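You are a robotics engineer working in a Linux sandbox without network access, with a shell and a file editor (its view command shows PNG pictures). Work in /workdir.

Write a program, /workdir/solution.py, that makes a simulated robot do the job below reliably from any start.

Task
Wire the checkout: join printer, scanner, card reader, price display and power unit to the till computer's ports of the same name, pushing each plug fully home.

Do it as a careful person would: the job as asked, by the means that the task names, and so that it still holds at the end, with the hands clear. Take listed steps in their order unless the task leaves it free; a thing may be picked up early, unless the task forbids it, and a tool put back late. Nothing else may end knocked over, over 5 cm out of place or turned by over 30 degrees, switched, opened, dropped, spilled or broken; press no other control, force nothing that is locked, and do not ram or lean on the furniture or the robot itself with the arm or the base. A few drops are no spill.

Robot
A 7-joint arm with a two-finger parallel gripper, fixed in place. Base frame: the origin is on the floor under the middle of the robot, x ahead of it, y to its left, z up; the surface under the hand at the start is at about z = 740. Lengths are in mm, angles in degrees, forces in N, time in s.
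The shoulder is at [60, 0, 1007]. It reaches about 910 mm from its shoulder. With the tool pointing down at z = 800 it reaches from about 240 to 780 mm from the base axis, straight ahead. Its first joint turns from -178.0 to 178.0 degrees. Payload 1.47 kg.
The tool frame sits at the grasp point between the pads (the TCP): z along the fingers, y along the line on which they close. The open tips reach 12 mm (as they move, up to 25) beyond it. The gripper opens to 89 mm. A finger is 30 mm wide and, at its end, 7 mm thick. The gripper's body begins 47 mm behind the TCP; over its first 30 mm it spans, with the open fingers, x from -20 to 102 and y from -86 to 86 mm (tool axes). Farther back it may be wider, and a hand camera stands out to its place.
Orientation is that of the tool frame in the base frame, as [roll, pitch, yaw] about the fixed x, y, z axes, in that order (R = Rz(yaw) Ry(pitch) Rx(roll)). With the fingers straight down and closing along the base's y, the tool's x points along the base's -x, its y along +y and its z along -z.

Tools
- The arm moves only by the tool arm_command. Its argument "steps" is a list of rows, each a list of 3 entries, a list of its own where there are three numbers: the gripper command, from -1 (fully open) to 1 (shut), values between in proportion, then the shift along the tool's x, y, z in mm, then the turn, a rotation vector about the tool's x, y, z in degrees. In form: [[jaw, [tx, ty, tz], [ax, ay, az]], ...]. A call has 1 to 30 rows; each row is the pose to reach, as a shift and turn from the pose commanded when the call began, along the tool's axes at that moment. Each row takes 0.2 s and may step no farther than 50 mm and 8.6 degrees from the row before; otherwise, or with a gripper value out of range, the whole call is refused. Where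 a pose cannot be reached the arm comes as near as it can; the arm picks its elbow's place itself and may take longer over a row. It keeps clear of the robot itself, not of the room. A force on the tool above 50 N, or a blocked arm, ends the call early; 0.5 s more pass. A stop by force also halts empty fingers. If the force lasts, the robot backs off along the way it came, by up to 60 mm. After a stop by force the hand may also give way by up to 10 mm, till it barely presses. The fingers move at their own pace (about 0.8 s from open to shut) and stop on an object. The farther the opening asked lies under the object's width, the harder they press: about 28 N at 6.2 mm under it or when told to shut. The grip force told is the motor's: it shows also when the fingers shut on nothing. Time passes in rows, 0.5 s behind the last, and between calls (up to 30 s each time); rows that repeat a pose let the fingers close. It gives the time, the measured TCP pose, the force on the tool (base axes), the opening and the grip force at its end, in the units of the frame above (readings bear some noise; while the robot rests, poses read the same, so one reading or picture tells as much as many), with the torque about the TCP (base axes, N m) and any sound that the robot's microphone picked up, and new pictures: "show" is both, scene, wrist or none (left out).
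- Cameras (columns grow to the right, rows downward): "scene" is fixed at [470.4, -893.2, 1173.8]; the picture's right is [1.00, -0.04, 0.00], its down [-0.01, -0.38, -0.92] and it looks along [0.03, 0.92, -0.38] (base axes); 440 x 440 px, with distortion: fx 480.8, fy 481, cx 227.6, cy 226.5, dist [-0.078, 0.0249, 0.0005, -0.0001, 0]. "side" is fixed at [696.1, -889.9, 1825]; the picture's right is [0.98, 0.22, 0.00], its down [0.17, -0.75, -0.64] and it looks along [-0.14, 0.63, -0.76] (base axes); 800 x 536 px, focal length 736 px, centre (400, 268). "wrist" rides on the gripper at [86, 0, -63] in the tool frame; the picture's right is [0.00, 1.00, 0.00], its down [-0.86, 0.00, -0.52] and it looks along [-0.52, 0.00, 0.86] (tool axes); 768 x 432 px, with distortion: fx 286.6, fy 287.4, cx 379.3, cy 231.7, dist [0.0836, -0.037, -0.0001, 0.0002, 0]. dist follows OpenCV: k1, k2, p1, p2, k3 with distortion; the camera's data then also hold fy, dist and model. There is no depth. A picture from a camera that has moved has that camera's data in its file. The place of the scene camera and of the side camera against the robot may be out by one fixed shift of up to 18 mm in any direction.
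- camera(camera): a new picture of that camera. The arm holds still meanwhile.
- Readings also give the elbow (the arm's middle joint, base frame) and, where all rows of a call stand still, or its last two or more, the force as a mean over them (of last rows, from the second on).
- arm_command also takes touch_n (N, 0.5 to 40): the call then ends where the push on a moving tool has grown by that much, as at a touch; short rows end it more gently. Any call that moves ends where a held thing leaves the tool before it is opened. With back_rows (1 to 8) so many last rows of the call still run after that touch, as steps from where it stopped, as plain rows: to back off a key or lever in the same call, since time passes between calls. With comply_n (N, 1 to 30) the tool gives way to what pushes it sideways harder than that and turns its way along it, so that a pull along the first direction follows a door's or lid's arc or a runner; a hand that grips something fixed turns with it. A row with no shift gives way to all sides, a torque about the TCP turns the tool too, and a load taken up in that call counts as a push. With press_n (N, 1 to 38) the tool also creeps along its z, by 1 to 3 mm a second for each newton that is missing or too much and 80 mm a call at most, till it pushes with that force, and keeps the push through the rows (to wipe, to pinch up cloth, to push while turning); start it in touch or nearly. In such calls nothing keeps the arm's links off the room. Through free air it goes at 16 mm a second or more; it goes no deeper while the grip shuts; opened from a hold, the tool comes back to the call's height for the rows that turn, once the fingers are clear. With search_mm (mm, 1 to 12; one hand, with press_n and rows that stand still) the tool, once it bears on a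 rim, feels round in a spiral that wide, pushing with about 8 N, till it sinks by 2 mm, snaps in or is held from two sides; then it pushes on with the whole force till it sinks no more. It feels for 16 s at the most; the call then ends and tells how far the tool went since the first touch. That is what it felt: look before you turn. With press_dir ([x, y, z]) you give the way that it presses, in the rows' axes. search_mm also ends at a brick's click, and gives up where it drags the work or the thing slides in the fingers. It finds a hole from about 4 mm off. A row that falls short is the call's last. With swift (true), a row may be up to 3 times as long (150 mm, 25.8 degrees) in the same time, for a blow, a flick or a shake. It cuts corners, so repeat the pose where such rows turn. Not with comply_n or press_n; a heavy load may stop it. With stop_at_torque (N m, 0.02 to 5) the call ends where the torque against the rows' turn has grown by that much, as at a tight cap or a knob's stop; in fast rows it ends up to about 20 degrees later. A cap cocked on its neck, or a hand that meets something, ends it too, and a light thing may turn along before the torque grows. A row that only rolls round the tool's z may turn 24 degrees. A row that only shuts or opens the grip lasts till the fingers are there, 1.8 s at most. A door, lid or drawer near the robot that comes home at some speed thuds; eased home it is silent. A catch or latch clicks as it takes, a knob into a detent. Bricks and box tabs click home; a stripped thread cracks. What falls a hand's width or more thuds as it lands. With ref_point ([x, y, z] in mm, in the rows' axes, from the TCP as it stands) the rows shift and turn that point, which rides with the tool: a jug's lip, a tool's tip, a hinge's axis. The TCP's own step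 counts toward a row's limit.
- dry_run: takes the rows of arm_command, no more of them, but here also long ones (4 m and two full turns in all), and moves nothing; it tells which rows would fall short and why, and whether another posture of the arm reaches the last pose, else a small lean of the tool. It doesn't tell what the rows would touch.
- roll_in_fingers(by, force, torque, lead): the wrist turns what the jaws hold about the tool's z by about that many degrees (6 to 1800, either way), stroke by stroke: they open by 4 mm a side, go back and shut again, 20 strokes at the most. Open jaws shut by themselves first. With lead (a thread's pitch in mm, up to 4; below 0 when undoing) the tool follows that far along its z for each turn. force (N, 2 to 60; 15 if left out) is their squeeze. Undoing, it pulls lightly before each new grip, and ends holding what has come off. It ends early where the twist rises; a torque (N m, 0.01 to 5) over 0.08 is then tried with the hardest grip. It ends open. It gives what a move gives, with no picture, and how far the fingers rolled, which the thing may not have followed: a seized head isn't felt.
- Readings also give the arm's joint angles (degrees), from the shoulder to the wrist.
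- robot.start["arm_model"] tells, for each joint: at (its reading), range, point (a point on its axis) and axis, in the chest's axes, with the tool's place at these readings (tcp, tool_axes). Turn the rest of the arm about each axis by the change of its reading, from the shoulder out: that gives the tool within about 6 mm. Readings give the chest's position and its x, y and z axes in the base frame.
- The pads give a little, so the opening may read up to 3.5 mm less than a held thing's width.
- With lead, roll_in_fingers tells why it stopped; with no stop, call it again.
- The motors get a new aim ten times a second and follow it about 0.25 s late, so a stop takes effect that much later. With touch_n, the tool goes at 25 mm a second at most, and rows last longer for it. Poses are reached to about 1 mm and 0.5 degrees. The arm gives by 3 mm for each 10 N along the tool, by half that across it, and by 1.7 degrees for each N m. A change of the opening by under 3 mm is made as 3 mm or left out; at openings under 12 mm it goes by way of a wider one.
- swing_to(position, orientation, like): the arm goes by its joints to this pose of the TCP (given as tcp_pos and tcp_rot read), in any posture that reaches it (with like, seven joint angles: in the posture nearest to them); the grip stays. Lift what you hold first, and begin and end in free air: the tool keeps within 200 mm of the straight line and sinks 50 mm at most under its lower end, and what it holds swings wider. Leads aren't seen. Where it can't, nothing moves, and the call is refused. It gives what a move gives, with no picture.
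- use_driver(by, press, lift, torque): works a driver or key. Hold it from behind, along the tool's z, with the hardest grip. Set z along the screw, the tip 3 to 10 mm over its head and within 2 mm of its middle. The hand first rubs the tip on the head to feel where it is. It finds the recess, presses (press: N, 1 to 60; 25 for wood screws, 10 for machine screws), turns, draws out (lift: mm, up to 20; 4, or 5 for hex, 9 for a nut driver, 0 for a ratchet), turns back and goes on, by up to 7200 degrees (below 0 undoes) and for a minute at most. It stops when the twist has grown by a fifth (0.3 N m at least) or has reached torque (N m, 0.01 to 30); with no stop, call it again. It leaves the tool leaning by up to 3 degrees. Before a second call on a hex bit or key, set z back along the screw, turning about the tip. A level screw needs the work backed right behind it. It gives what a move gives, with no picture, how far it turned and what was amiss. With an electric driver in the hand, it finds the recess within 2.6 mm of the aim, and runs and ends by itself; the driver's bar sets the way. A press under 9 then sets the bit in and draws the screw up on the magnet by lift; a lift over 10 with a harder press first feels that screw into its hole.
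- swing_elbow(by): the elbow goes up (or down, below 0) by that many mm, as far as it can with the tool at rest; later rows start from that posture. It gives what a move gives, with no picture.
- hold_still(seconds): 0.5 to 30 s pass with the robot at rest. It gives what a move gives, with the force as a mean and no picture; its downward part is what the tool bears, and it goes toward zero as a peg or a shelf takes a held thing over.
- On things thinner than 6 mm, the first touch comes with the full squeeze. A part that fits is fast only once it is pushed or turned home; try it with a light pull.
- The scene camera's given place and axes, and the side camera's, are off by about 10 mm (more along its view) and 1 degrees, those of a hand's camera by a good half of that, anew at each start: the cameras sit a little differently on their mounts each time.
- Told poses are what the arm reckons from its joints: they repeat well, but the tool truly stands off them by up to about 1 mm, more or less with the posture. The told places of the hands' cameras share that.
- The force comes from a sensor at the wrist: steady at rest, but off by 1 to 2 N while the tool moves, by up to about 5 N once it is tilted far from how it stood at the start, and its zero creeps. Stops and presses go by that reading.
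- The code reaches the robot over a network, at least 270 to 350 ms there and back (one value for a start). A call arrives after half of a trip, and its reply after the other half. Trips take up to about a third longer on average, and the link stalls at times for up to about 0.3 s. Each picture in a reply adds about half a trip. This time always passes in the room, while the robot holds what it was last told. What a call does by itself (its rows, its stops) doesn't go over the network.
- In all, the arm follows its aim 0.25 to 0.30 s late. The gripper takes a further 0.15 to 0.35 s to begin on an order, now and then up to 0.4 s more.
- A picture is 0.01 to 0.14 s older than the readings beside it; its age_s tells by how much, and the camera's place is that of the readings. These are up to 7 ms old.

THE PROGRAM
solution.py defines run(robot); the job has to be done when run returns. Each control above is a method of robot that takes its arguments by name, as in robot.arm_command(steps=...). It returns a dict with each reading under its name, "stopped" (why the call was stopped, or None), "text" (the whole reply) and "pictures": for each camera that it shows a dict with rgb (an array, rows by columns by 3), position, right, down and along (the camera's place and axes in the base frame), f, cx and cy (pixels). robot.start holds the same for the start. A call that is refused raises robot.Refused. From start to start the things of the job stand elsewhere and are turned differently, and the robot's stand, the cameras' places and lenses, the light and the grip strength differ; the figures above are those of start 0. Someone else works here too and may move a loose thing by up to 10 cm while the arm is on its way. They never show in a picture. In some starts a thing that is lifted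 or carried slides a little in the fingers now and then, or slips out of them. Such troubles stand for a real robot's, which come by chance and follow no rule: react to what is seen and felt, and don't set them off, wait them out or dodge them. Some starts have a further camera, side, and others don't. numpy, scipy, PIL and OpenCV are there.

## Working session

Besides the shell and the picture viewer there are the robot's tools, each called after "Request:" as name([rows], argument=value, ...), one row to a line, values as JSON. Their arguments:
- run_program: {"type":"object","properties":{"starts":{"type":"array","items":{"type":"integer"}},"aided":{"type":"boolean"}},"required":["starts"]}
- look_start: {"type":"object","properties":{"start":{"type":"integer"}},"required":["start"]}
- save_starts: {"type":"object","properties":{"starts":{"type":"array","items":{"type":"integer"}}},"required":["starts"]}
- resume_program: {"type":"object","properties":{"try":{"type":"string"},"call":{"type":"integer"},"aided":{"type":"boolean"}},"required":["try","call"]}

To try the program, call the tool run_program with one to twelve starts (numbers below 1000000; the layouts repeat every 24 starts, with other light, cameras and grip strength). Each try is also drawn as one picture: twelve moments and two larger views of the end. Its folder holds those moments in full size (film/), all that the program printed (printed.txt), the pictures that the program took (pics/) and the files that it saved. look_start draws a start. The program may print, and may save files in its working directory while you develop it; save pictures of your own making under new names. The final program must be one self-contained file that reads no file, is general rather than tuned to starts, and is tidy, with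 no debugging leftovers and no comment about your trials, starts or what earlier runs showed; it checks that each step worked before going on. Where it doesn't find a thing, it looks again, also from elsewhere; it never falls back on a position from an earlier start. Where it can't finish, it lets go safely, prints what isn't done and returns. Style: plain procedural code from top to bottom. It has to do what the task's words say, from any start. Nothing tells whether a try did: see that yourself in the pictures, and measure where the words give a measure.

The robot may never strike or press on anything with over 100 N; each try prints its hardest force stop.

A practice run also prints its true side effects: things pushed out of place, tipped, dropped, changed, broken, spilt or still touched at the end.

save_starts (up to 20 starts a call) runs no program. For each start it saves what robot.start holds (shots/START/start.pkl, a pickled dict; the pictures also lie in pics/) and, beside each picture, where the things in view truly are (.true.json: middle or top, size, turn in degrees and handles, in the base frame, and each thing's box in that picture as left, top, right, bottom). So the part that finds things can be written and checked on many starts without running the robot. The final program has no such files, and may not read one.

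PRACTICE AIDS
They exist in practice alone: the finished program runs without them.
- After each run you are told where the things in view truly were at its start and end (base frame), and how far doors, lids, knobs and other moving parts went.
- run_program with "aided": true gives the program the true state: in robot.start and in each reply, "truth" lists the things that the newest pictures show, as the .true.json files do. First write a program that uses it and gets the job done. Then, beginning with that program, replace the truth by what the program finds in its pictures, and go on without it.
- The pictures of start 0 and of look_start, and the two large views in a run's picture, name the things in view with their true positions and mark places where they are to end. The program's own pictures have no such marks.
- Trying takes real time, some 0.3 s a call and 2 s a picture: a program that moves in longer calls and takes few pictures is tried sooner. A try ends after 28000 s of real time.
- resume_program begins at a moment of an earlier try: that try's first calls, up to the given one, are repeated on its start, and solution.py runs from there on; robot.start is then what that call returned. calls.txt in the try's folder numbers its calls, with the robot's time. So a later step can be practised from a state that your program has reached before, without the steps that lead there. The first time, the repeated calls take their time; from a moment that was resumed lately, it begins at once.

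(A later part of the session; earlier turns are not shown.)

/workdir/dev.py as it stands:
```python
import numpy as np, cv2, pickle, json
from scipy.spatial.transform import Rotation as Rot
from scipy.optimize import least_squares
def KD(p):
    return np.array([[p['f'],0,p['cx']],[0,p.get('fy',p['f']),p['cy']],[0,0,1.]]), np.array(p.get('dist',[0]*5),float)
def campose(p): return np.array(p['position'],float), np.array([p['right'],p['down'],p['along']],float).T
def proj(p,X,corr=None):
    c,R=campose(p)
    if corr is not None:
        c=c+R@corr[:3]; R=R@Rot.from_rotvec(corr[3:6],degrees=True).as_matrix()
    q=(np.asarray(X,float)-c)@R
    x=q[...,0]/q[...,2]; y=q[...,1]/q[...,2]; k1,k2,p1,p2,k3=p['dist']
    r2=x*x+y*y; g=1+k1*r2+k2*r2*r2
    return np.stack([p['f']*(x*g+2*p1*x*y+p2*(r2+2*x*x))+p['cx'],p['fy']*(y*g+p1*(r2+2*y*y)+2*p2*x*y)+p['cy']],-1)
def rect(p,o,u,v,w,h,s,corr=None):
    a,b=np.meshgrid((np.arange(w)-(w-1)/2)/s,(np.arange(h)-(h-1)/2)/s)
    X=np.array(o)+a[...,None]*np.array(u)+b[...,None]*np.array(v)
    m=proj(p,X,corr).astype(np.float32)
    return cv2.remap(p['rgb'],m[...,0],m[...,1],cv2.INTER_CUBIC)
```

```bash
cd /workdir; python3 -c "
from dev import *
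L=pickle.load(open('runs/003_start0/L.pkl','rb'))
P=[r['pictures']['wrist'] for r in L]
corr=np.array([0.086,-0.22,0.477,-0.658,0.074,0.03])
ims=[]
for k,y in ((6,289.7),(8,159.6),(9,62),(10,16),(10,-30),(11,-76),(11,-122),(13,-220),(14,-320),(14,-400)):
    im=rect(P[k],[723,y,769.3],[0,-1,0],[0,0,-1],360,360,6,corr)
    im=np.clip(im*1.5,0,255).astype(np.uint8)
    for t in range(0,360,30):
        cv2.line(im,(t,0),(t,6),(255,255,255));cv2.line(im,(0,t),(6,t),(255,255,255))
    ims.append(im[...,::-1])
cv2.imwrite('tmp/a.png',np.vstack([np.hstack(ims[:5]),np.hstack(ims[5:])]))
"
```

```text
(no output)
```

View /workdir/tmp/a.png

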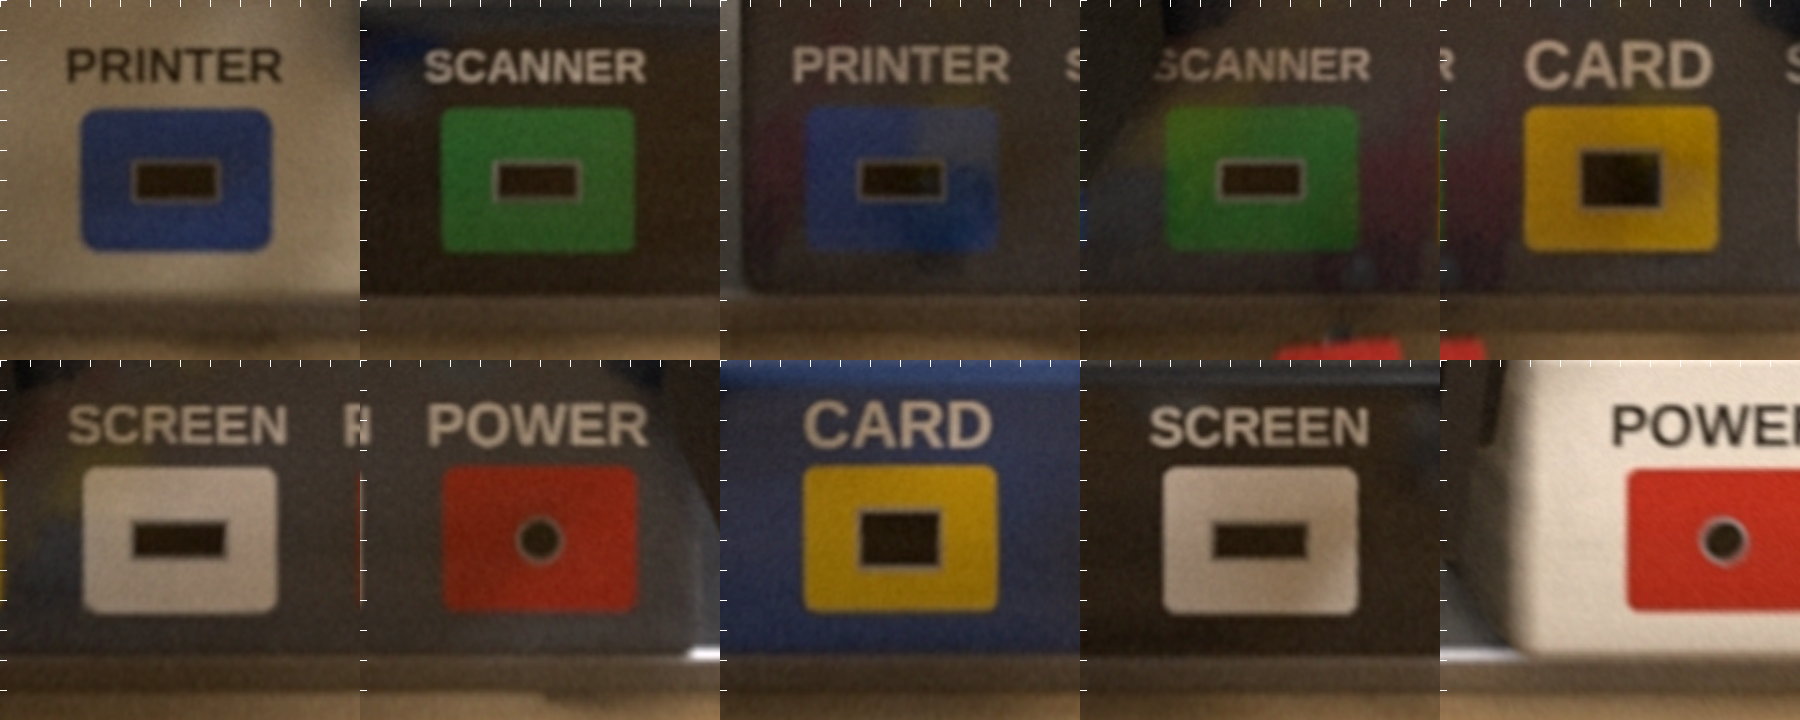

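```bash
cd /workdir; cat > lib0.py <<'EOF'
import numpy as np, cv2, os, pickle, sys
from scipy.spatial.transform import Rotation as Rot
def pose(r):
    return np.array(r['tcp_pos'],float), Rot.from_euler('xyz', r['tcp_rot'], degrees=True).as_matrix()
def hand(yaw=0, tilt=0):
    return (Rot.from_euler('z', yaw, degrees=True)*Rot.from_euler('y', -tilt, degrees=True)).as_matrix() @ np.diag([-1.,1,-1])
S={}; L=[]
def init(robot):
    S['r']=robot.start; S['p'],S['R']=pose(robot.start); S['robot']=robot
def jaw(w): return 1-2*w/89
def log(p,r):
    extra=[l for l in r['text'].split('\n') if l.split(':')[0] not in ('clock','tcp_pos','tcp_rot','contact_force','moment','grip_width','grasp_force','joint angles','elbow','chest position','chest axes',"joints allow a turn about the tool's z of")]
    print(len(L),np.round(p,1),'err',np.round(np.array(r['tcp_pos'])-p,1),r['tcp_rot'],'t',r['clock'],'F',r['contact_force'],r['moment'],'w',r['grip_width'],r['grasp_force'],extra)
    S['r']=r; L.append(r)
def move(p,R,j,step=40,hold=0,**kw):
    p=np.array(p,float)
    p0,R0=S['p'],S['R']
    d=R0.T@(p-p0); w=Rot.from_matrix(R0.T@R).as_rotvec(degrees=True)
    n=int(max(1,np.ceil(np.linalg.norm(d)/step),np.ceil(np.linalg.norm(w)/7)))
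    rows=[[j,(d*k/n).tolist(),(w*k/n).tolist()] for k in range(1,n+1)]
    rows+=[rows[-1]]*hold
    r=S['robot'].arm_command(steps=rows,**kw)
    log(p,r)
    S['p'],S['R']=p,R
    if r['stopped']: S['p'],S['R']=pose(r)
    return r
def save(): pickle.dump(L,open('L.pkl','wb'))
EOF
cat > solution.py <<'EOF'
import sys; sys.path.insert(0,'/workdir')
from lib0 import *
def run(robot):
    init(robot)
    move([560,-230,800],hand(),jaw(19))
    move([560,-230,775],hand(),jaw(19),show='wrist')
    r=move([560,-230,755],hand(),jaw(19),step=1,touch_n=3)
    move(S['p'],hand(),jaw(19),hold=2)
    move([560,-230,775],hand(),jaw(40))
    r=move([560,-230,755],hand(),jaw(40),step=1,touch_n=3)
    move([560,-230,790],hand(),jaw(40))
    for k in range(4): move(S['p']+[0,0.3,0],hand(),jaw(40))
    for k in range(4): move(S['p']+[0,-0.3,0],hand(),jaw(40))
    for k in range(3): move(S['p']+[0,0,0.3],hand(),jaw(40))
    for k in range(3): move(S['p']+[0,0,-0.3],hand(),jaw(40))
    u=np.array([np.cos(np.radians(33)),np.sin(np.radians(33)),0])
    c=np.array([563,-310,0])-u*8
    move(c+[0,0,800],hand(33),jaw(40),show='wrist')
    move(c+[0,0,767],hand(33),jaw(40),show='wrist',touch_n=5)
    move(S['p'],S['R'],1,show='wrist')
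    move(c+[0,0,800],hand(33),1,show='wrist')
    move([675,-320,790],hand(0),1,show='wrist')
    for x in range(682,704,2):
        r=move([x,-320,790],hand(0),1,show='wrist',hold=1)
        if abs(r['contact_force'][0])>15: break
    save()
EOF
```

```text
(no output)
```

Request:
run_program(starts=[0], aided=true)

```text
start 0: the program ran to its end; ended at 44 s after 29 calls; force stops 0; side effects: co white lead a is still touched; picture: runs/004_start0/film.png
truly, at the start (base frame, mm): blue lead middle [473.0, 233.0, 743.0]; blue plug middle [599.0, 213.0, 746.0], turned -121.0 degrees; blue plug middle [550.0, 131.0, 746.0], turned -121.0 degrees; green lead middle [409.0, -72.0, 743.0]; green plug middle [528.0, -31.0, 747.0], turned -102.0 degrees; green plug middle [526.0, -127.0, 746.0], turned -92.0 degrees; yellow lead middle [538.0, -3.0, 743.0]; yellow plug middle [660.0, 45.0, 746.0], turned -82.0 degrees; yellow plug middle [657.0, -50.0, 746.0], turned -90.0 degrees; white lead middle [491.0, -415.0, 743.0]; white plug middle [563.0, -310.0, 746.0], turned -57.0 degrees; white plug middle [616.0, -390.0, 746.0], turned -57.0 degrees; red lead middle [559.0, 29.0, 744.0]; red plug middle [671.0, 90.0, 746.0], turned -83.0 degrees; red plug middle [684.0, -5.0, 746.0], turned -83.0 degrees; orange gum box middle [508.0, -560.0, 758.0], turned -92.0 degrees
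truly, at the end (base frame, mm): blue lead middle [473.0, 233.0, 743.0]; blue plug middle [599.0, 213.0, 746.0], turned -121.0 degrees; blue plug middle [550.0, 131.0, 746.0], turned -121.0 degrees; green lead middle [409.0, -72.0, 743.0]; green plug middle [528.0, -31.0, 747.0], turned -102.0 degrees; green plug middle [526.0, -127.0, 746.0], turned -92.0 degrees; yellow lead middle [538.0, -3.0, 743.0]; yellow plug middle [660.0, 45.0, 746.0], turned -82.0 degrees; yellow plug middle [657.0, -50.0, 746.0], turned -90.0 degrees; white lead middle [542.0, -367.0, 748.0]; white plug middle [688.0, -321.0, 768.0], turned -89.0 degrees; white plug middle [616.0, -390.0, 746.0], turned -57.0 degrees; red lead middle [559.0, 29.0, 744.0]; red plug middle [671.0, 90.0, 746.0], turned -83.0 degrees; red plug middle [684.0, -5.0, 746.0], turned -83.0 degrees; white gum box middle [610.0, -560.0, 758.0], turned -88.0 degrees
] [-0.01, 0.0, 0.0] w 40.3 0.0 []
10 [ 560.  -228.8  790. ] err [ 0.5 -0.4 -0.1] [179.9, -0.2, -179.8] t 20.0 F [-0.1, 0.0, 0.1] [-0.01, -0.02, 0.0] w 40.3 0.0 []
11 [ 560.  -229.1  790. ] err [ 0.5 -0.1 -0.1] [179.9, -0.2, -179.8] t 21.1 F [0.1, -0.1, 0.2] [0.01, 0.0, 0.0] w 40.3 0.1 []
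12 [ 560.  -229.4  790. ] err [ 0.5  0.2 -0.1] [179.9, -0.2, -179.8] t 22.1 F [0.0, 0.2, 0.2] [-0.03, -0.01, 0.0] w 40.3 0.0 []
13 [ 560.  -229.7  790. ] err [ 0.6 -0.6 -0.1] [179.9, -0.2, -179.8] t 23.1 F [-0.2, 0.0, 0.1] [-0.01, -0.04, 0.0] w 40.3 0.1 []
14 [ 560. -230.  790.] err [ 0.6 -0.2 -0.2] [179.9, -0.2, -179.8] t 24.1 F [-0.1, 0.1, 0.3] [-0.02, -0.02, 0.0] w 40.3 0.0 []
15 [ 560.  -230.   790.3] err [ 0.6 -0.2 -0.5] [179.9, -0.2, -179.8] t 25.1 F [-0.2, 0.1, 0.2] [-0.02, -0.04, 0.0] w 40.3 0.1 []
16 [ 560.  -230.   790.6] err [ 0.5 -0.1  0.3] [179.9, -0.1, -179.8] t 26.1 F [-0.1, 0.0, 0.0] [-0.01, -0.02, 0.0] w 40.3 0.2 []
17 [ 560.  -230.   790.9] err [ 0.5 -0.1 -0.2] [179.9, -0.2, -179.8] t 27.1 F [0.0, 0.0, 0.1] [-0.01, -0.01, 0.0] w 40.3 0.0 []
18 [ 560.  -230.   790.6] err [ 0.6 -0.1  0.1] [179.9, -0.2, -179.8] t 28.1 F [0.0, 0.0, 0.0] [0.0, -0.01, 0.0] w 40.3 0.0 []
19 [ 560.  -230.   790.3] err [ 0.5 -0.1  0.4] [179.9, -0.2, -179.8] t 29.1 F [-0.1, 0.0, 0.1] [-0.01, -0.02, 0.0] w 40.3 0.0 []
20 [ 560. -230.  790.] err [ 0.7 -0.3 -0.2] [179.9, -0.2, -179.8] t 30.1 F [0.0, -0.1, 0.1] [0.02, -0.02, 0.01] w 40.3 0.2 []
21 [ 556.3 -314.4  800. ] err [ 0.6 -0.2 -0.3] [179.6, -0.1, -146.8] t 32.0 F [-0.2, 0.1, -0.1] [-0.02, -0.04, 0.0] w 40.3 0.0 []
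22 [ 556.3 -314.4  767. ] err [ 0.1  0.5 -0.4] [179.5, -0.1, -146.8] t 34.3 F [-0.1, 0.0, 0.0] [0.0, -0.02, 0.01] w 40.3 0.0 []
23 [ 556.3 -314.4  767. ] err [ 0.   0.4 -0.2] [179.6, -0.1, -146.8] t 36.0 F [-0.3, -0.2, 0.0] [0.03, -0.05, 0.01] w 19.2 28.2 ['mean force: [-0.17, -0.04, -0.04]']
24 [ 556.3 -314.4  800. ] err [-0.2 -0.2 -0.7] [179.5, -0.1, -146.9] t 37.2 F [0.3, -0.2, 0.0] [0.03, 0.04, 0.01] w 19.2 27.8 []
25 [ 675. -320.  790.] err [ 0.1 -0.4 -0.8] [179.7, -0.1, -179.6] t 39.2 F [-0.3, 0.1, -0.3] [-0.02, -0.02, 0.0] w 18.9 27.9 []
26 [ 682. -320.  790.] err [-2.4 -0.3 -1.1] [179.6, -0.6, -179.5] t 40.6 F [-7.5, 1.2, 1.8] [0.04, 0.05, 0.08] w 18.9 28.3 []
27 [ 684. -320.  790.] err [-4.3 -0.7 -1.6] [179.6, -0.9, -179.5] t 42.0 F [-13.1, 2.6, 3.0] [0.02, 0.09, 0.11] w 18.9 27.8 []
28 [ 686. -320.  790.] err [-6.2 -0.8 -1.5] [179.5, -1.1, -179.5] t 43.3 F [-18.0, 4.0, 4.8] [0.05, 0.14, 0.16] w 18.9 28.0 []
```

```bash
cd /workdir; head -11 runs/004_start0/printed.txt; python3 -c "
from dev import *
L=pickle.load(open('runs/004_start0/L.pkl','rb'))
ims=[cv2.resize(L[k]['pictures']['wrist']['rgb'][::-1,::-1,::-1][0:240,260:510],None,fx=2,fy=2,interpolation=cv2.INTER_CUBIC) for k in (1,21,22,23,24,25,26,28)]
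cv2.imwrite('tmp/a.png',np.vstack([np.hstack(ims[:4]),np.hstack(ims[4:])]))
for k in range(21,29):
    print(k,L[k]['tcp_pos'],[t for t in L[k]['truth'] if t['name']=='white plug'])
"
```

```text
0 [ 560. -230.  800.] err [-0.2 -0.8  0. ] [-179.9, -0.1, 179.9] t 3.1 F [-0.1, 0.2, 0.0] [-0.04, -0.02, 0.0] w 19.2 0.0 []
1 [ 560. -230.  775.] err [-0.6 -1.   0.8] [-179.9, -0.2, 179.9] t 4.2 F [0.3, -0.1, 0.1] [0.01, 0.03, 0.0] w 19.2 0.1 []
2 [ 560. -230.  755.] err [-0.8 -0.5  9.8] [-179.9, -0.2, 179.9] t 8.0 F [-0.3, 0.4, 0.7] [-0.02, 0.0, 0.01] w 19.2 0.2 ["stopped in row 14: the force on the tool changed by as much as was asked; the commanded pose now lies on the row's line, as far along as the tool got"]
3 [ 559.2 -230.5  764.8] err [ 0.2 -0.1  0. ] [-179.9, -0.1, 179.9] t 10.2 F [-0.7, 0.3, 2.2] [0.01, -0.04, 0.02] w 19.2 0.8 ['mean force: [-0.28, 0.27, 0.75]']
4 [ 560. -230.  775.] err [-0.2  0.4 -1.3] [-179.9, 0.4, 179.9] t 11.7 F [0.2, 0.1, 0.2] [-0.02, 0.01, 0.01] w 40.3 0.0 []
5 [ 560. -230.  755.] err [0.1 0.4 8.7] [-179.9, 0.4, 179.9] t 15.0 F [0.1, -0.1, 0.6] [-0.01, -0.03, 0.0] w 40.3 0.1 ["stopped in row 13: the force on the tool changed by as much as was asked; the commanded pose now lies on the row's line, as far along as the tool got"]
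6 [ 560. -230.  790.] err [ 0.3  0.1 -0.4] [179.9, -0.1, -179.8] t 16.0 F [-0.2, 0.1, -0.1] [-0.01, -0.05, 0.0] w 40.3 0.1 []
7 [ 560.  -229.7  790. ] err [ 0.6 -0.4 -0.3] [179.9, -0.2, -179.8] t 17.0 F [-0.1, 0.0, 0.1] [-0.01, -0.03, 0.0] w 40.3 0.1 []
8 [ 560.  -229.4  790. ] err [ 0.4  0.2 -0.2] [179.9, -0.2, -179.8] t 18.0 F [0.0, 0.1, 0.2] [-0.02, -0.01, 0.0] w 40.3 0.0 []
9 [ 560.  -229.1  790. ] err [ 0.5 -0.1 -0.1] [179.9, -0.1, -179.8] t 19.0 F [0.1, 0.0, 0.0] [-0.01, 0.0, 0.0] w 40.3 0.0 []
10 [ 560.  -228.8  790. ] err [ 0.5 -0.4 -0.1] [179.9, -0.2, -179.8] t 20.0 F [-0.1, 0.0, 0.1] [-0.01, -0.02, 0.0] w 40.3 0.0 []
21 [556.9, -314.6, 799.7] [{'name': 'white plug', 'centre': [563.0, -310.0, 746.0], 'size': [19.0, 13.0, 51.0], 'yaw': -57.0, 'tilt': 90, 'foot_top_z': [740.0, 753.0]}, {'name': 'white plug', 'centre': [616.0, -390.0, 746.0], 'size': [19.0, 13.0, 51.0], 'yaw': -57.0, 'tilt': 90, 'foot_top_z': [740.0, 753.0]}]
22 [556.4, -313.9, 766.6] [{'name': 'white plug', 'centre': [563.0, -310.0, 746.0], 'size': [19.0, 13.0, 51.0], 'yaw': -57.0, 'tilt': 90, 'foot_top_z': [740.0, 753.0]}, {'name': 'white plug', 'centre': [616.0, -390.0, 746.0], 'size': [19.0, 13.0, 51.0], 'yaw': -57.0, 'tilt': 90, 'foot_top_z': [740.0, 753.0]}]
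23 [556.3, -314.0, 766.8] [{'name': 'white plug', 'centre': [563.0, -310.0, 747.0], 'size': [19.0, 13.0, 51.0], 'yaw': -57.0, 'tilt': 90, 'foot_top_z': [740.0, 753.0]}, {'name': 'white plug', 'centre': [616.0, -390.0, 746.0], 'size': [19.0, 13.0, 51.0], 'yaw': -57.0, 'tilt': 90, 'foot_top_z': [740.0, 753.0]}]
24 [556.1, -314.6, 799.3] [{'name': 'white plug', 'centre': [563.0, -310.0, 779.0], 'size': [19.0, 13.0, 51.0], 'yaw': -57.0, 'tilt': 90, 'foot_top_z': [772.0, 785.0]}, {'name': 'white plug', 'centre': [616.0, -390.0, 746.0], 'size': [19.0, 13.0, 51.0], 'yaw': -57.0, 'tilt': 90, 'foot_top_z': [740.0, 753.0]}]
25 [675.1, -320.4, 789.2] [{'name': 'white plug', 'centre': [683.0, -321.0, 769.0], 'size': [19.0, 13.0, 51.0], 'yaw': -90.0, 'tilt': 90, 'foot_top_z': [762.0, 775.0]}, {'name': 'white plug', 'centre': [616.0, -390.0, 746.0], 'size': [19.0, 13.0, 51.0], 'yaw': -57.0, 'tilt': 90, 'foot_top_z': [740.0, 753.0]}]
26 [679.6, -320.3, 788.9] [{'name': 'white plug', 'centre': [688.0, -321.0, 769.0], 'size': [19.0, 13.0, 51.0], 'yaw': -90.0, 'tilt': 90, 'foot_top_z': [762.0, 775.0]}, {'name': 'white plug', 'centre': [616.0, -390.0, 746.0], 'size': [19.0, 13.0, 51.0], 'yaw': -57.0, 'tilt': 90, 'foot_top_z': [740.0, 753.0]}]
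27 [679.7, -320.7, 788.4] [{'name': 'white plug', 'centre': [688.0, -321.0, 768.0], 'size': [19.0, 13.0, 51.0], 'yaw': -90.0, 'tilt': 89, 'foot_top_z': [761.0, 775.0]}, {'name': 'white plug', 'centre': [616.0, -390.0, 746.0], 'size': [19.0, 13.0, 51.0], 'yaw': -57.0, 'tilt': 90, 'foot_top_z': [740.0, 753.0]}]
28 [679.8, -320.8, 788.5] [{'name': 'white plug', 'centre': [688.0, -321.0, 768.0], 'size': [19.0, 13.0, 51.0], 'yaw': -89.0, 'tilt': 89, 'foot_top_z': [761.0, 775.0]}, {'name': 'white plug', 'centre': [616.0, -390.0, 746.0], 'size': [19.0, 13.0, 51.0], 'yaw': -57.0, 'tilt': 90, 'foot_top_z': [740.0, 753.0]}]
```

View /workdir/tmp/a.png

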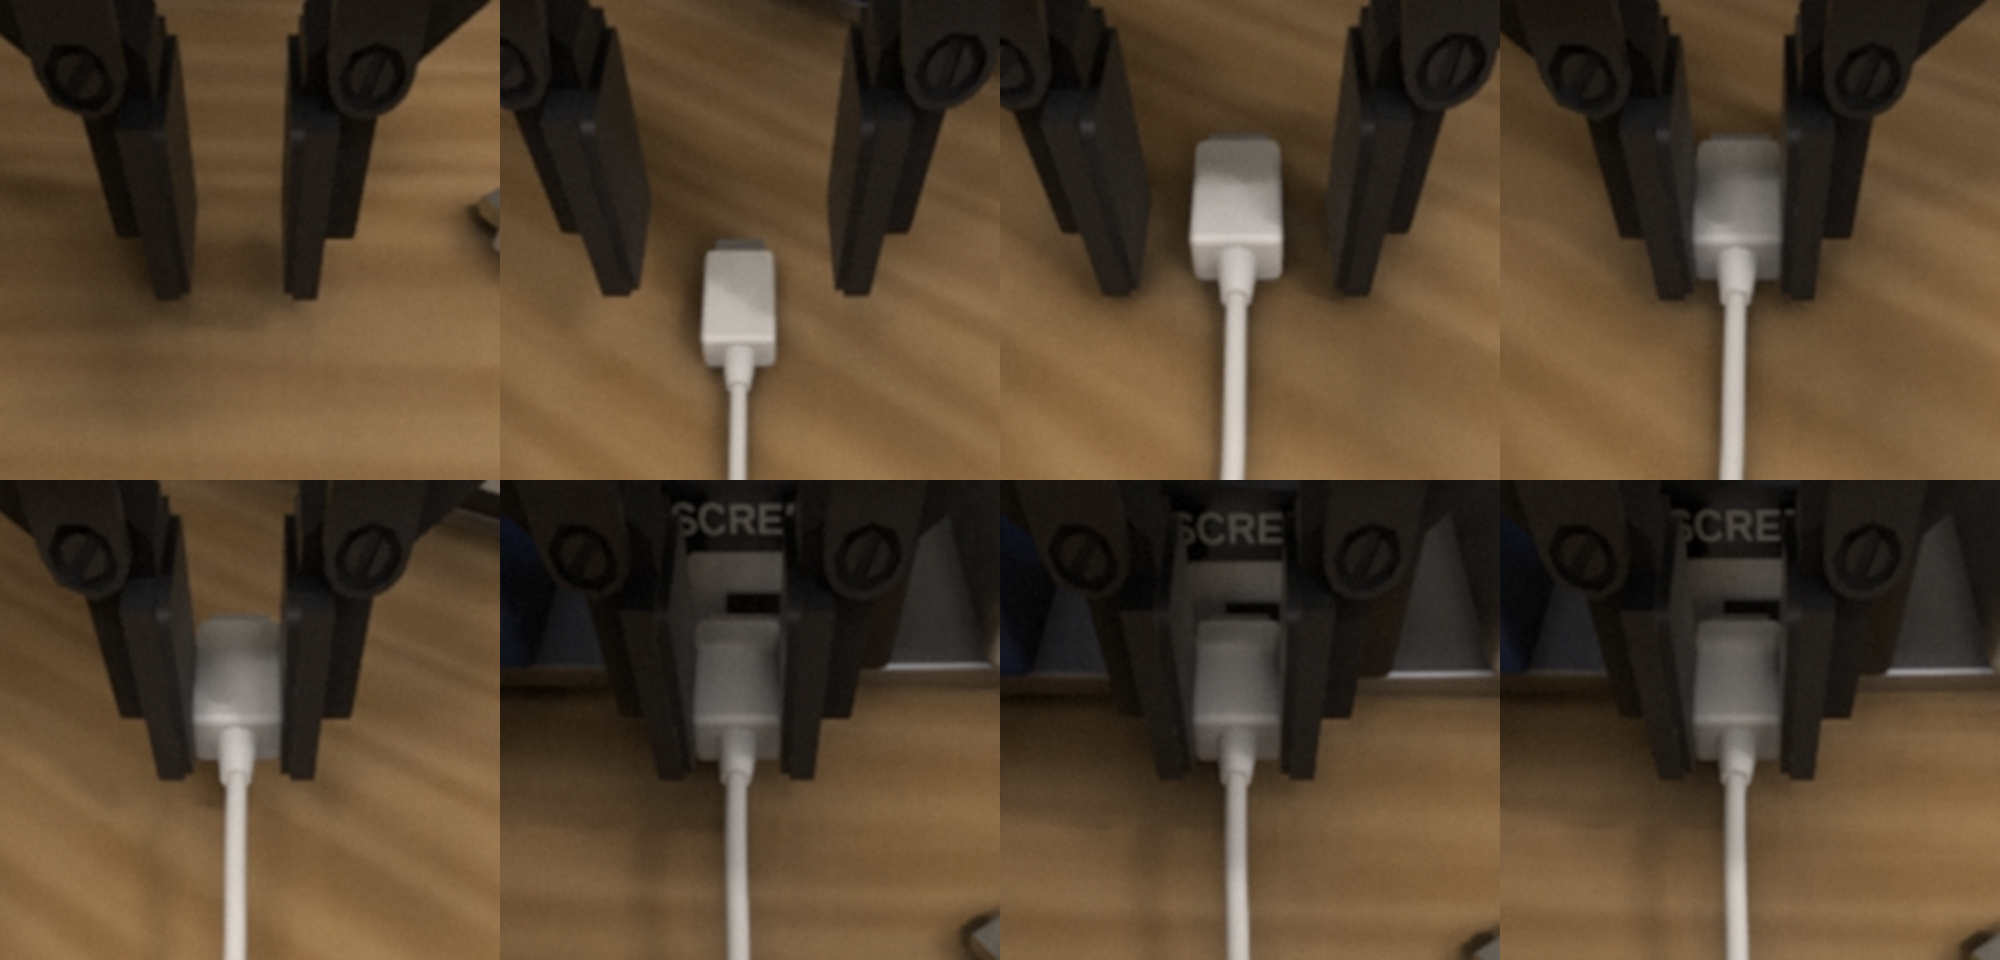

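```bash
cd /workdir; cat > solution.py <<'EOF'
import sys; sys.path.insert(0,'/workdir')
from lib0 import *
def run(robot):
    init(robot)
    S['p'],S['R']=np.array([675,-320,790.]),hand()
    move([675,-325,790],hand(0),1,show='wrist')
    for x in range(679,704,2):
        r=move([x,-325,790],hand(0),1,hold=1)
        if abs(r['contact_force'][0])>25: break
    move(S['p'],S['R'],1,show='both')
    for k in range(12):
        r=move(S['p']-[2,0,0],hand(0),1,hold=1)
    save()
EOF
```

```text
(no output)
```

Request:
resume_program(try="004_start0", call=26, aided=true)

```text
start 0: the program ran to its end; ended at 72 s after 27 calls; force stops 6, the hardest at 60 N; side effects: co white lead a is still touched; picture: runs/005_start0/film.png
truly, at the start (base frame, mm): blue lead middle [473.0, 233.0, 743.0]; blue plug middle [599.0, 213.0, 746.0], turned -121.0 degrees; blue plug middle [550.0, 131.0, 746.0], turned -121.0 degrees; green lead middle [409.0, -72.0, 743.0]; green plug middle [528.0, -31.0, 747.0], turned -102.0 degrees; green plug middle [526.0, -127.0, 746.0], turned -92.0 degrees; yellow lead middle [538.0, -3.0, 743.0]; yellow plug middle [660.0, 45.0, 746.0], turned -82.0 degrees; yellow plug middle [657.0, -50.0, 746.0], turned -90.0 degrees; white lead middle [491.0, -415.0, 743.0]; white plug middle [563.0, -310.0, 746.0], turned -57.0 degrees; white plug middle [616.0, -390.0, 746.0], turned -57.0 degrees; red lead middle [559.0, 29.0, 744.0]; red plug middle [671.0, 90.0, 746.0], turned -83.0 degrees; red plug middle [684.0, -5.0, 746.0], turned -83.0 degrees; orange gum box middle [508.0, -560.0, 758.0], turned -92.0 degrees
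truly, at the end (base frame, mm): blue lead middle [473.0, 233.0, 743.0]; blue plug middle [599.0, 213.0, 746.0], turned -121.0 degrees; blue plug middle [550.0, 131.0, 746.0], turned -121.0 degrees; green lead middle [409.0, -72.0, 743.0]; green plug middle [528.0, -31.0, 747.0], turned -102.0 degrees; green plug middle [526.0, -127.0, 746.0], turned -92.0 degrees; yellow lead middle [538.0, -3.0, 743.0]; yellow plug middle [660.0, 45.0, 746.0], turned -82.0 degrees; yellow plug middle [657.0, -50.0, 746.0], turned -90.0 degrees; white lead middle [532.0, -363.0, 747.0]; white plug middle [670.0, -325.0, 767.0], turned -90.0 degrees; white plug middle [616.0, -390.0, 746.0], turned -56.0 degrees; red lead middle [559.0, 29.0, 744.0]; red plug middle [671.0, 90.0, 746.0], turned -83.0 degrees; red plug middle [684.0, -5.0, 746.0], turned -83.0 degrees; white gum box middle [610.0, -560.0, 758.0], turned -88.0 degrees
.0, 5.2, -179.8] t 56.2 F [2.7, -0.4, -7.3] [0.0, -0.06, -0.05] w 18.9 27.7 ['stops so far: 6, the hardest at 60 N', 'stopped in row 2: the force on the tool passed its limit at 51 N (the readings are from after the stop); the commanded pose is now the measured one']
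14 [ 695.9 -324.6  782.8] err [-0.1  0.2 -0.1] [-179.9, 4.8, -179.7] t 57.2 F [-4.7, 0.7, 5.7] [0.03, -0.12, 0.02] w 18.9 27.9 ['mean force: [-3.57, 0.68, 2.64]', 'stops so far: 6, the hardest at 60 N']
15 [ 693.9 -324.6  782.8] err [-2.1 -0.1  1.6] [-179.7, 2.1, -180.0] t 58.7 F [-35.2, 24.0, -8.5] [-1.66, -3.45, 0.54] w 19.2 28.0 ['stops so far: 6, the hardest at 60 N']
16 [ 691.9 -324.6  782.8] err [ 0.5 -0.1  1.5] [-179.7, 2.5, 180.0] t 59.9 F [-40.5, 22.1, -5.0] [-0.85, -2.64, 0.35] w 19.2 27.5 ['stops so far: 6, the hardest at 60 N']
17 [ 689.9 -324.6  782.8] err [0.9 0.  1.9] [-179.8, 1.6, 180.0] t 61.1 F [-20.1, 8.2, 6.9] [-0.8, -2.13, 0.1] w 19.2 27.8 ['stops so far: 6, the hardest at 60 N']
18 [ 687.9 -324.6  782.8] err [ 0.2 -0.6 -0.7] [179.9, 0.2, -180.0] t 62.3 F [-4.2, 0.9, -0.3] [-0.01, -0.4, -0.02] w 18.9 27.8 ['heard: pop', 'stops so far: 6, the hardest at 60 N']
19 [ 685.9 -324.6  782.8] err [ 0.4  0.5 -0.3] [180.0, -0.9, -180.0] t 63.7 F [-1.3, 0.7, -0.3] [-0.09, -0.16, 0.01] w 18.9 27.8 ['stops so far: 6, the hardest at 60 N']
20 [ 683.9 -324.6  782.8] err [ 0.5 -0.1  0.3] [180.0, -0.9, -180.0] t 64.9 F [-0.1, 0.2, -0.1] [-0.03, -0.03, 0.0] w 18.9 28.0 ['stops so far: 6, the hardest at 60 N']
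21 [ 681.9 -324.6  782.8] err [ 0.4  0.  -0.1] [180.0, -0.9, -180.0] t 66.1 F [-0.2, -0.2, 0.1] [0.02, -0.03, 0.01] w 18.9 27.9 ['stops so far: 6, the hardest at 60 N']
22 [ 679.9 -324.6  782.8] err [ 0.2 -0.2  0.1] [180.0, -0.9, -180.0] t 67.3 F [0.1, -0.1, 0.0] [0.02, 0.0, 0.01] w 18.9 27.9 ['stops so far: 6, the hardest at 60 N']
23 [ 677.9 -324.6  782.8] err [ 0.1 -0.1 -0.2] [180.0, -0.9, -180.0] t 68.5 F [0.0, 0.2, -0.1] [-0.03, -0.01, 0.0] w 18.9 28.1 ['stops so far: 6, the hardest at 60 N']
24 [ 675.9 -324.6  782.8] err [ 0.4  0.  -0.1] [180.0, -0.9, -180.0] t 69.8 F [-0.1, -0.1, -0.1] [0.02, -0.03, 0.0] w 18.9 27.8 ['stops so far: 6, the hardest at 60 N']
25 [ 673.9 -324.6  782.8] err [0.2 0.3 0.1] [180.0, -0.9, -180.0] t 71.0 F [0.0, 0.2, 0.0] [-0.04, -0.02, 0.0] w 18.9 28.1 ['stops so far: 6, the hardest at 60 N']
26 [ 671.9 -324.6  782.8] err [0.3 0.3 0.1] [180.0, -0.9, -180.0] t 72.2 F [-0.3, 0.0, -0.3] [0.0, -0.04, 0.0] w 18.9 27.5 ['stops so far: 6, the hardest at 60 N']
```

```bash
cd /workdir; cat $(ls -d runs/* | tail -1)/printed.txt | cut -c1-220
```

```text
0 [ 675. -325.  790.] err [ 0.5  0.  -0.8] [179.7, -0.1, -179.6] t 40.4 F [-0.4, 0.1, -0.2] [-0.02, -0.07, 0.0] w 18.9 28.0 []
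1 [ 679. -325.  790.] err [0.7 0.1 0.2] [179.7, -0.1, -179.6] t 41.8 F [-2.2, 0.2, 2.5] [-0.01, -0.11, 0.0] w 18.9 27.9 []
2 [ 681. -325.  790.] err [-0.3  0.2 -0.1] [179.7, -0.2, -179.5] t 43.0 F [-4.2, 0.6, 3.4] [0.02, -0.09, 0.02] w 18.9 27.4 []
3 [ 683. -325.  790.] err [-1.3  0.   0. ] [179.6, -0.3, -179.5] t 44.2 F [-7.2, 1.5, 4.4] [0.06, -0.04, 0.06] w 18.9 27.9 []
4 [ 685. -325.  790.] err [-2.9  0.   0.1] [179.5, -0.5, -179.4] t 45.4 F [-11.8, 3.3, 6.1] [0.07, 0.01, 0.1] w 18.9 28.0 []
5 [ 687. -325.  790.] err [-3.3  0.3  0.3] [179.5, -0.6, -179.4] t 46.6 F [-13.4, 4.0, 6.4] [0.09, 0.04, 0.12] w 18.9 28.0 []
6 [ 689. -325.  790.] err [-4.5  0.6  0.4] [179.6, -0.8, -179.7] t 47.8 F [-15.0, 4.6, 6.7] [0.07, 0.04, 0.15] w 18.9 28.6 []
7 [ 691. -325.  790.] err [-2.6  0.4 -0.6] [179.6, 0.3, -180.0] t 49.0 F [-10.3, 5.8, 3.2] [0.04, 0.12, 0.1] w 18.9 27.7 ['heard: snap']
8 [ 693. -325.  790.] err [-4.2  0.4 -2.2] [179.3, 0.7, 179.9] t 50.3 F [1.2, -0.2, -0.2] [0.03, -0.01, -0.02] w 18.9 27.7 ['stops so far: 1, the hardest at 50 N', 'stopped in row 2: the force on the tool passed its limi
9 [ 695. -325.  790.] err [-5.9  0.2 -2.6] [179.1, 0.6, -179.9] t 51.5 F [-2.0, 2.0, 0.1] [0.08, -0.06, 0.05] w 19.2 27.5 ['stops so far: 2, the hardest at 50 N', 'stopped in row 2: the force on the tool passed its limit
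10 [ 697. -325.  790.] err [-7.6  0.2 -3.4] [179.3, 0.8, -180.0] t 52.7 F [-0.7, -0.5, -1.9] [-0.05, -0.02, -0.02] w 19.2 28.1 ['stops so far: 3, the hardest at 50 N', 'stopped in row 2: the force on the tool passed its 
11 [ 699. -325.  790.] err [-6.8  0.5 -4.9] [179.7, 2.6, -179.9] t 53.9 F [-7.8, -0.6, 7.1] [0.12, -0.13, -0.05] w 19.2 27.9 ['stops so far: 4, the hardest at 52 N', 'stopped in row 2: the force on the tool passed its li
12 [ 701. -325.  790.] err [-7.3  0.6 -6. ] [179.9, 3.9, -180.0] t 55.1 F [5.5, -0.4, -9.3] [0.0, 0.05, -0.01] w 19.2 27.8 ['stops so far: 5, the hardest at 60 N', 'stopped in row 2: the force on the tool passed its limi
13 [ 703. -325.  790.] err [-7.1  0.4 -7.2] [-180.0, 5.2, -179.8] t 56.2 F [2.7, -0.4, -7.3] [0.0, -0.06, -0.05] w 18.9 27.7 ['stops so far: 6, the hardest at 60 N', 'stopped in row 2: the force on the tool passed its li
14 [ 695.9 -324.6  782.8] err [-0.1  0.2 -0.1] [-179.9, 4.8, -179.7] t 57.2 F [-4.7, 0.7, 5.7] [0.03, -0.12, 0.02] w 18.9 27.9 ['mean force: [-3.57, 0.68, 2.64]', 'stops so far: 6, the hardest at 60 N']
15 [ 693.9 -324.6  782.8] err [-2.1 -0.1  1.6] [-179.7, 2.1, -180.0] t 58.7 F [-35.2, 24.0, -8.5] [-1.66, -3.45, 0.54] w 19.2 28.0 ['stops so far: 6, the hardest at 60 N']
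16 [ 691.9 -324.6  782.8] err [ 0.5 -0.1  1.5] [-179.7, 2.5, 180.0] t 59.9 F [-40.5, 22.1, -5.0] [-0.85, -2.64, 0.35] w 19.2 27.5 ['stops so far: 6, the hardest at 60 N']
17 [ 689.9 -324.6  782.8] err [0.9 0.  1.9] [-179.8, 1.6, 180.0] t 61.1 F [-20.1, 8.2, 6.9] [-0.8, -2.13, 0.1] w 19.2 27.8 ['stops so far: 6, the hardest at 60 N']
18 [ 687.9 -324.6  782.8] err [ 0.2 -0.6 -0.7] [179.9, 0.2, -180.0] t 62.3 F [-4.2, 0.9, -0.3] [-0.01, -0.4, -0.02] w 18.9 27.8 ['heard: pop', 'stops so far: 6, the hardest at 60 N']
19 [ 685.9 -324.6  782.8] err [ 0.4  0.5 -0.3] [180.0, -0.9, -180.0] t 63.7 F [-1.3, 0.7, -0.3] [-0.09, -0.16, 0.01] w 18.9 27.8 ['stops so far: 6, the hardest at 60 N']
20 [ 683.9 -324.6  782.8] err [ 0.5 -0.1  0.3] [180.0, -0.9, -180.0] t 64.9 F [-0.1, 0.2, -0.1] [-0.03, -0.03, 0.0] w 18.9 28.0 ['stops so far: 6, the hardest at 60 N']
21 [ 681.9 -324.6  782.8] err [ 0.4  0.  -0.1] [180.0, -0.9, -180.0] t 66.1 F [-0.2, -0.2, 0.1] [0.02, -0.03, 0.01] w 18.9 27.9 ['stops so far: 6, the hardest at 60 N']
22 [ 679.9 -324.6  782.8] err [ 0.2 -0.2  0.1] [180.0, -0.9, -180.0] t 67.3 F [0.1, -0.1, 0.0] [0.02, 0.0, 0.01] w 18.9 27.9 ['stops so far: 6, the hardest at 60 N']
23 [ 677.9 -324.6  782.8] err [ 0.1 -0.1 -0.2] [180.0, -0.9, -180.0] t 68.5 F [0.0, 0.2, -0.1] [-0.03, -0.01, 0.0] w 18.9 28.1 ['stops so far: 6, the hardest at 60 N']
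24 [ 675.9 -324.6  782.8] err [ 0.4  0.  -0.1] [180.0, -0.9, -180.0] t 69.8 F [-0.1, -0.1, -0.1] [0.02, -0.03, 0.0] w 18.9 27.8 ['stops so far: 6, the hardest at 60 N']
25 [ 673.9 -324.6  782.8] err [0.2 0.3 0.1] [180.0, -0.9, -180.0] t 71.0 F [0.0, 0.2, 0.0] [-0.04, -0.02, 0.0] w 18.9 28.1 ['stops so far: 6, the hardest at 60 N']
26 [ 671.9 -324.6  782.8] err [0.3 0.3 0.1] [180.0, -0.9, -180.0] t 72.2 F [-0.3, 0.0, -0.3] [0.0, -0.04, 0.0] w 18.9 27.5 ['stops so far: 6, the hardest at 60 N']
```

```bash
cd /workdir; python3 - <<'EOF'
s=open('lib0.py').read()
s=s.replace("""print(len(L),np.round(p,1),'err',np.round(np.array(r['tcp_pos'])-p,1),r['tcp_rot'],'t',r['clock'],'F',r['contact_force'],r['moment'],'w',r['grip_width'],r['grasp_force'],extra)""",
"""OUT.write(' '.join(map(str,[len(L),np.round(p,1),r['tcp_pos'],r['tcp_rot'][1],'t',r['clock'],'F',r['contact_force'],'w',r['grip_width'],[e[:200] for e in extra if not e.startswith('mean')],'\\n']))); OUT.flush()""")
s=s.replace("S={}; L=[]","S={}; L=[]; OUT=open('log.txt','w')")
open('lib0.py','w').write(s)
EOF
cat > solution.py <<'EOF'
import sys; sys.path.insert(0,'/workdir')
from lib0 import *
def run(robot):
    init(robot)
    S['p'],S['R']=np.array([675,-320,790.]),hand()
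    for dy,dz in ((0,0),(2,0),(0,2.5),(-3,-2)):
        move([677,-325+dy,790+dz],hand(0),1)
        r=move(S['p'],S['R'],1,hold=2,press_n=20,press_dir=[-1,0,0],search_mm=5)
        S['p'],S['R']=pose(r)
        r=move(S['p'],S['R'],1,hold=1)
        r=move(S['p']-[14,0,0],S['R'],1,step=1,show='wrist')
        OUT.write(str([t['centre']+[t['tilt']] for t in r['truth'] if t['name']=='white plug'])+'\n')
    save()
EOF
cat > last.sh <<'EOF'
#!/bin/bash
cat $(ls -d /workdir/runs/* | tail -1)/log.txt
EOF
chmod +x last.sh
```

```text
(no output)
```

Request:
resume_program(try="004_start0", call=26, aided=true)

```text
start 0: the program ran to its end; ended at 85 s after 16 calls; force stops 3, the hardest at 57 N; side effects: co white lead a is still touched; picture: runs/006_start0/film.png
truly, at the start (base frame, mm): blue lead middle [473.0, 233.0, 743.0]; blue plug middle [599.0, 213.0, 746.0], turned -121.0 degrees; blue plug middle [550.0, 131.0, 746.0], turned -121.0 degrees; green lead middle [409.0, -72.0, 743.0]; green plug middle [528.0, -31.0, 747.0], turned -102.0 degrees; green plug middle [526.0, -127.0, 746.0], turned -92.0 degrees; yellow lead middle [538.0, -3.0, 743.0]; yellow plug middle [660.0, 45.0, 746.0], turned -82.0 degrees; yellow plug middle [657.0, -50.0, 746.0], turned -90.0 degrees; white lead middle [491.0, -415.0, 743.0]; white plug middle [563.0, -310.0, 746.0], turned -57.0 degrees; white plug middle [616.0, -390.0, 746.0], turned -57.0 degrees; red lead middle [559.0, 29.0, 744.0]; red plug middle [671.0, 90.0, 746.0], turned -83.0 degrees; red plug middle [684.0, -5.0, 746.0], turned -83.0 degrees; orange gum box middle [508.0, -560.0, 758.0], turned -92.0 degrees
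truly, at the end (base frame, mm): blue lead middle [473.0, 233.0, 743.0]; blue plug middle [599.0, 213.0, 746.0], turned -121.0 degrees; blue plug middle [550.0, 131.0, 746.0], turned -121.0 degrees; green lead middle [409.0, -72.0, 743.0]; green plug middle [528.0, -31.0, 747.0], turned -102.0 degrees; green plug middle [526.0, -127.0, 746.0], turned -92.0 degrees; yellow lead middle [538.0, -3.0, 743.0]; yellow plug middle [660.0, 45.0, 746.0], turned -82.0 degrees; yellow plug middle [657.0, -50.0, 746.0], turned -90.0 degrees; white lead middle [537.0, -359.0, 749.0]; white plug middle [679.0, -325.0, 771.0], turned -89.0 degrees; white plug middle [616.0, -390.0, 746.0], turned -57.0 degrees; red lead middle [559.0, 29.0, 744.0]; red plug middle [671.0, 90.0, 746.0], turned -83.0 degrees; red plug middle [684.0, -5.0, 746.0], turned -83.0 degrees; white gum box middle [610.0, -560.0, 758.0], turned -88.0 degrees
```

```bash
cd /workdir; ./last.sh
```

```text
0 [ 677. -325.  790.] [677.3, -324.8, 789.7] -0.1 t 40.4 F [-0.2, 0.1, -0.2] w 18.9 [] 
1 [ 677. -325.  790.] [690.9, -325.1, 789.8] 1.9 t 44.5 F [-26.8, 5.4, 15.0] w 19.2 ['the tool went since the first touch: [9.5, -0.2, -0.6]', 'heard: snap', 'stops so far: 1, the hardest at 57 N', 'stopped in row 3: the force on the tool passed its limit at 57 N (the readings are from after the stop); the commanded pose is now the measured one'] 
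2 [ 690.9 -325.1  789.8] [690.6, -325.0, 789.8] 1.7 t 45.7 F [-11.1, 1.6, 8.9] w 19.2 ['stops so far: 1, the hardest at 57 N'] 
3 [ 676.9 -325.1  789.8] [677.0, -325.0, 789.8] 1.2 t 49.5 F [-0.2, -0.1, 0.1] w 18.9 ['heard: pop', 'stops so far: 1, the hardest at 57 N'] 
[[682.0, -325.0, 771.0, 88], [616.0, -390.0, 746.0, 90]]
4 [ 677. -323.  790.] [676.8, -323.3, 789.9] -0.7 t 50.6 F [0.1, -0.1, 0.1] w 18.9 ['stops so far: 1, the hardest at 57 N'] 
5 [ 677. -323.  790.] [691.3, -324.2, 789.7] 2.1 t 54.7 F [-0.8, 0.0, 0.5] w 18.9 ['the tool went since the first touch: [5.3, -0.2, -1.5]', 'heard: snap', 'stops so far: 1, the hardest at 57 N', 'stopped in row 3: it sank and bears again, or is held from two sides; the commanded pose is now the measured one'] 
6 [ 691.3 -324.2  789.7] [691.3, -324.2, 789.7] 2.1 t 55.9 F [-0.3, -0.1, 0.2] w 18.9 ['stops so far: 1, the hardest at 57 N'] 
7 [ 677.3 -324.2  789.7] [677.1, -323.8, 790.6] 2.1 t 59.7 F [-0.1, 0.0, 0.1] w 18.9 ['heard: pop', 'stops so far: 1, the hardest at 57 N'] 
[[683.0, -325.0, 771.0, 89], [616.0, -390.0, 746.0, 90]]
8 [ 677.  -325.   792.5] [676.4, -324.5, 791.8] -0.2 t 60.9 F [-0.2, -0.1, -0.2] w 18.9 ['stops so far: 1, the hardest at 57 N'] 
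9 [ 677.  -325.   792.5] [689.5, -325.0, 790.3] 0.9 t 65.4 F [4.0, 0.6, -9.8] w 19.2 ['the tool went since the first touch: [4.1, -0.4, -0.8]', 'heard: snap', 'stops so far: 2, the hardest at 57 N', 'stopped in row 3: the force on the tool passed its limit at 50 N (the readings are from after the stop); the commanded pose is now the measured one'] 
10 [ 689.5 -325.   790.3] [689.2, -325.0, 790.5] 0.5 t 66.7 F [-15.0, 0.1, 7.8] w 19.2 ['stops so far: 2, the hardest at 57 N'] 
11 [ 675.5 -325.   790.3] [675.1, -324.8, 790.1] -0.2 t 70.3 F [-0.2, -0.1, -0.2] w 19.2 ['heard: pop', 'stops so far: 2, the hardest at 57 N'] 
[[680.0, -325.0, 771.0, 87], [616.0, -390.0, 746.0, 90]]
12 [ 677. -328.  788.] [676.0, -327.8, 787.7] -0.9 t 71.4 F [-0.2, 0.0, 0.2] w 19.2 ['stops so far: 2, the hardest at 57 N'] 
13 [ 677. -328.  788.] [689.8, -324.6, 790.6] 1.5 t 80.3 F [6.8, -1.0, -12.7] w 18.9 ['the tool went since the first touch: [6.3, 4.4, 3.6]', 'heard: snap', 'stops so far: 3, the hardest at 57 N', 'stopped in row 3: the force on the tool passed its limit at 50 N (the readings are from after the stop); the commanded pose is now the measured one'] 
14 [ 689.8 -324.6  790.6] [689.5, -324.6, 790.9] 1.2 t 81.5 F [3.9, 0.2, -3.9] w 18.9 ['stops so far: 3, the hardest at 57 N'] 
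15 [ 675.8 -324.6  790.6] [674.7, -324.6, 790.4] 0.0 t 85.2 F [-0.1, 0.1, -0.2] w 18.9 ['heard: pop', 'stops so far: 3, the hardest at 57 N'] 
[[679.0, -325.0, 771.0, 86], [616.0, -390.0, 746.0, 90]]
```

```bash
cd /workdir; cat >> dev.py <<'EOF'
import glob
def truth(i):
    th={}
    for f in glob.glob(f'shots/{i}/pics/*.true.json'):
        for t in json.load(open(f))['things']: th[(t['name'],tuple(t['centre']))]=t
    return list(th.values())
def start(i): return pickle.load(open(f'shots/{i}/start.pkl','rb'))
EOF
python3 -c "
from dev import *
rows=[]
for i in range(24):
    g=[t['centre'][:2] for t in truth(i) if 'gum' in t['name']]
    p=start(i)['pictures']['wrist']
    # plan view at port height
    im=rect(p,[715,0,769],[0,-1,0],[-1,0,0],1100,70,1)
    cv2.putText(im,str(i),(2,14),0,0.5,(255,255,0),1)
    for y in range(-500,501,100): cv2.line(im,(550-y,62),(550-y,70),(255,255,255))
    cv2.line(im,(0,35),(30,35),(255,255,255))
    rows.append(im[...,::-1])
    print(i,g,end='; ')
cv2.imwrite('tmp/a.png',np.vstack(rows))
"
```

```text
0 [[508.0, -560.0]]; 1 []; 2 []; 3 []; 4 []; 5 []; 6 []; 7 [[508.0, -510.0]]; 8 []; 9 []; 10 []; 11 []; 12 []; 13 [[508.0, -560.0]]; 14 []; 15 [[508.0, -510.0]]; 16 []; 17 []; 18 [[508.0, -560.0]]; 19 []; 20 []; 21 []; 22 []; 23 []; 
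```

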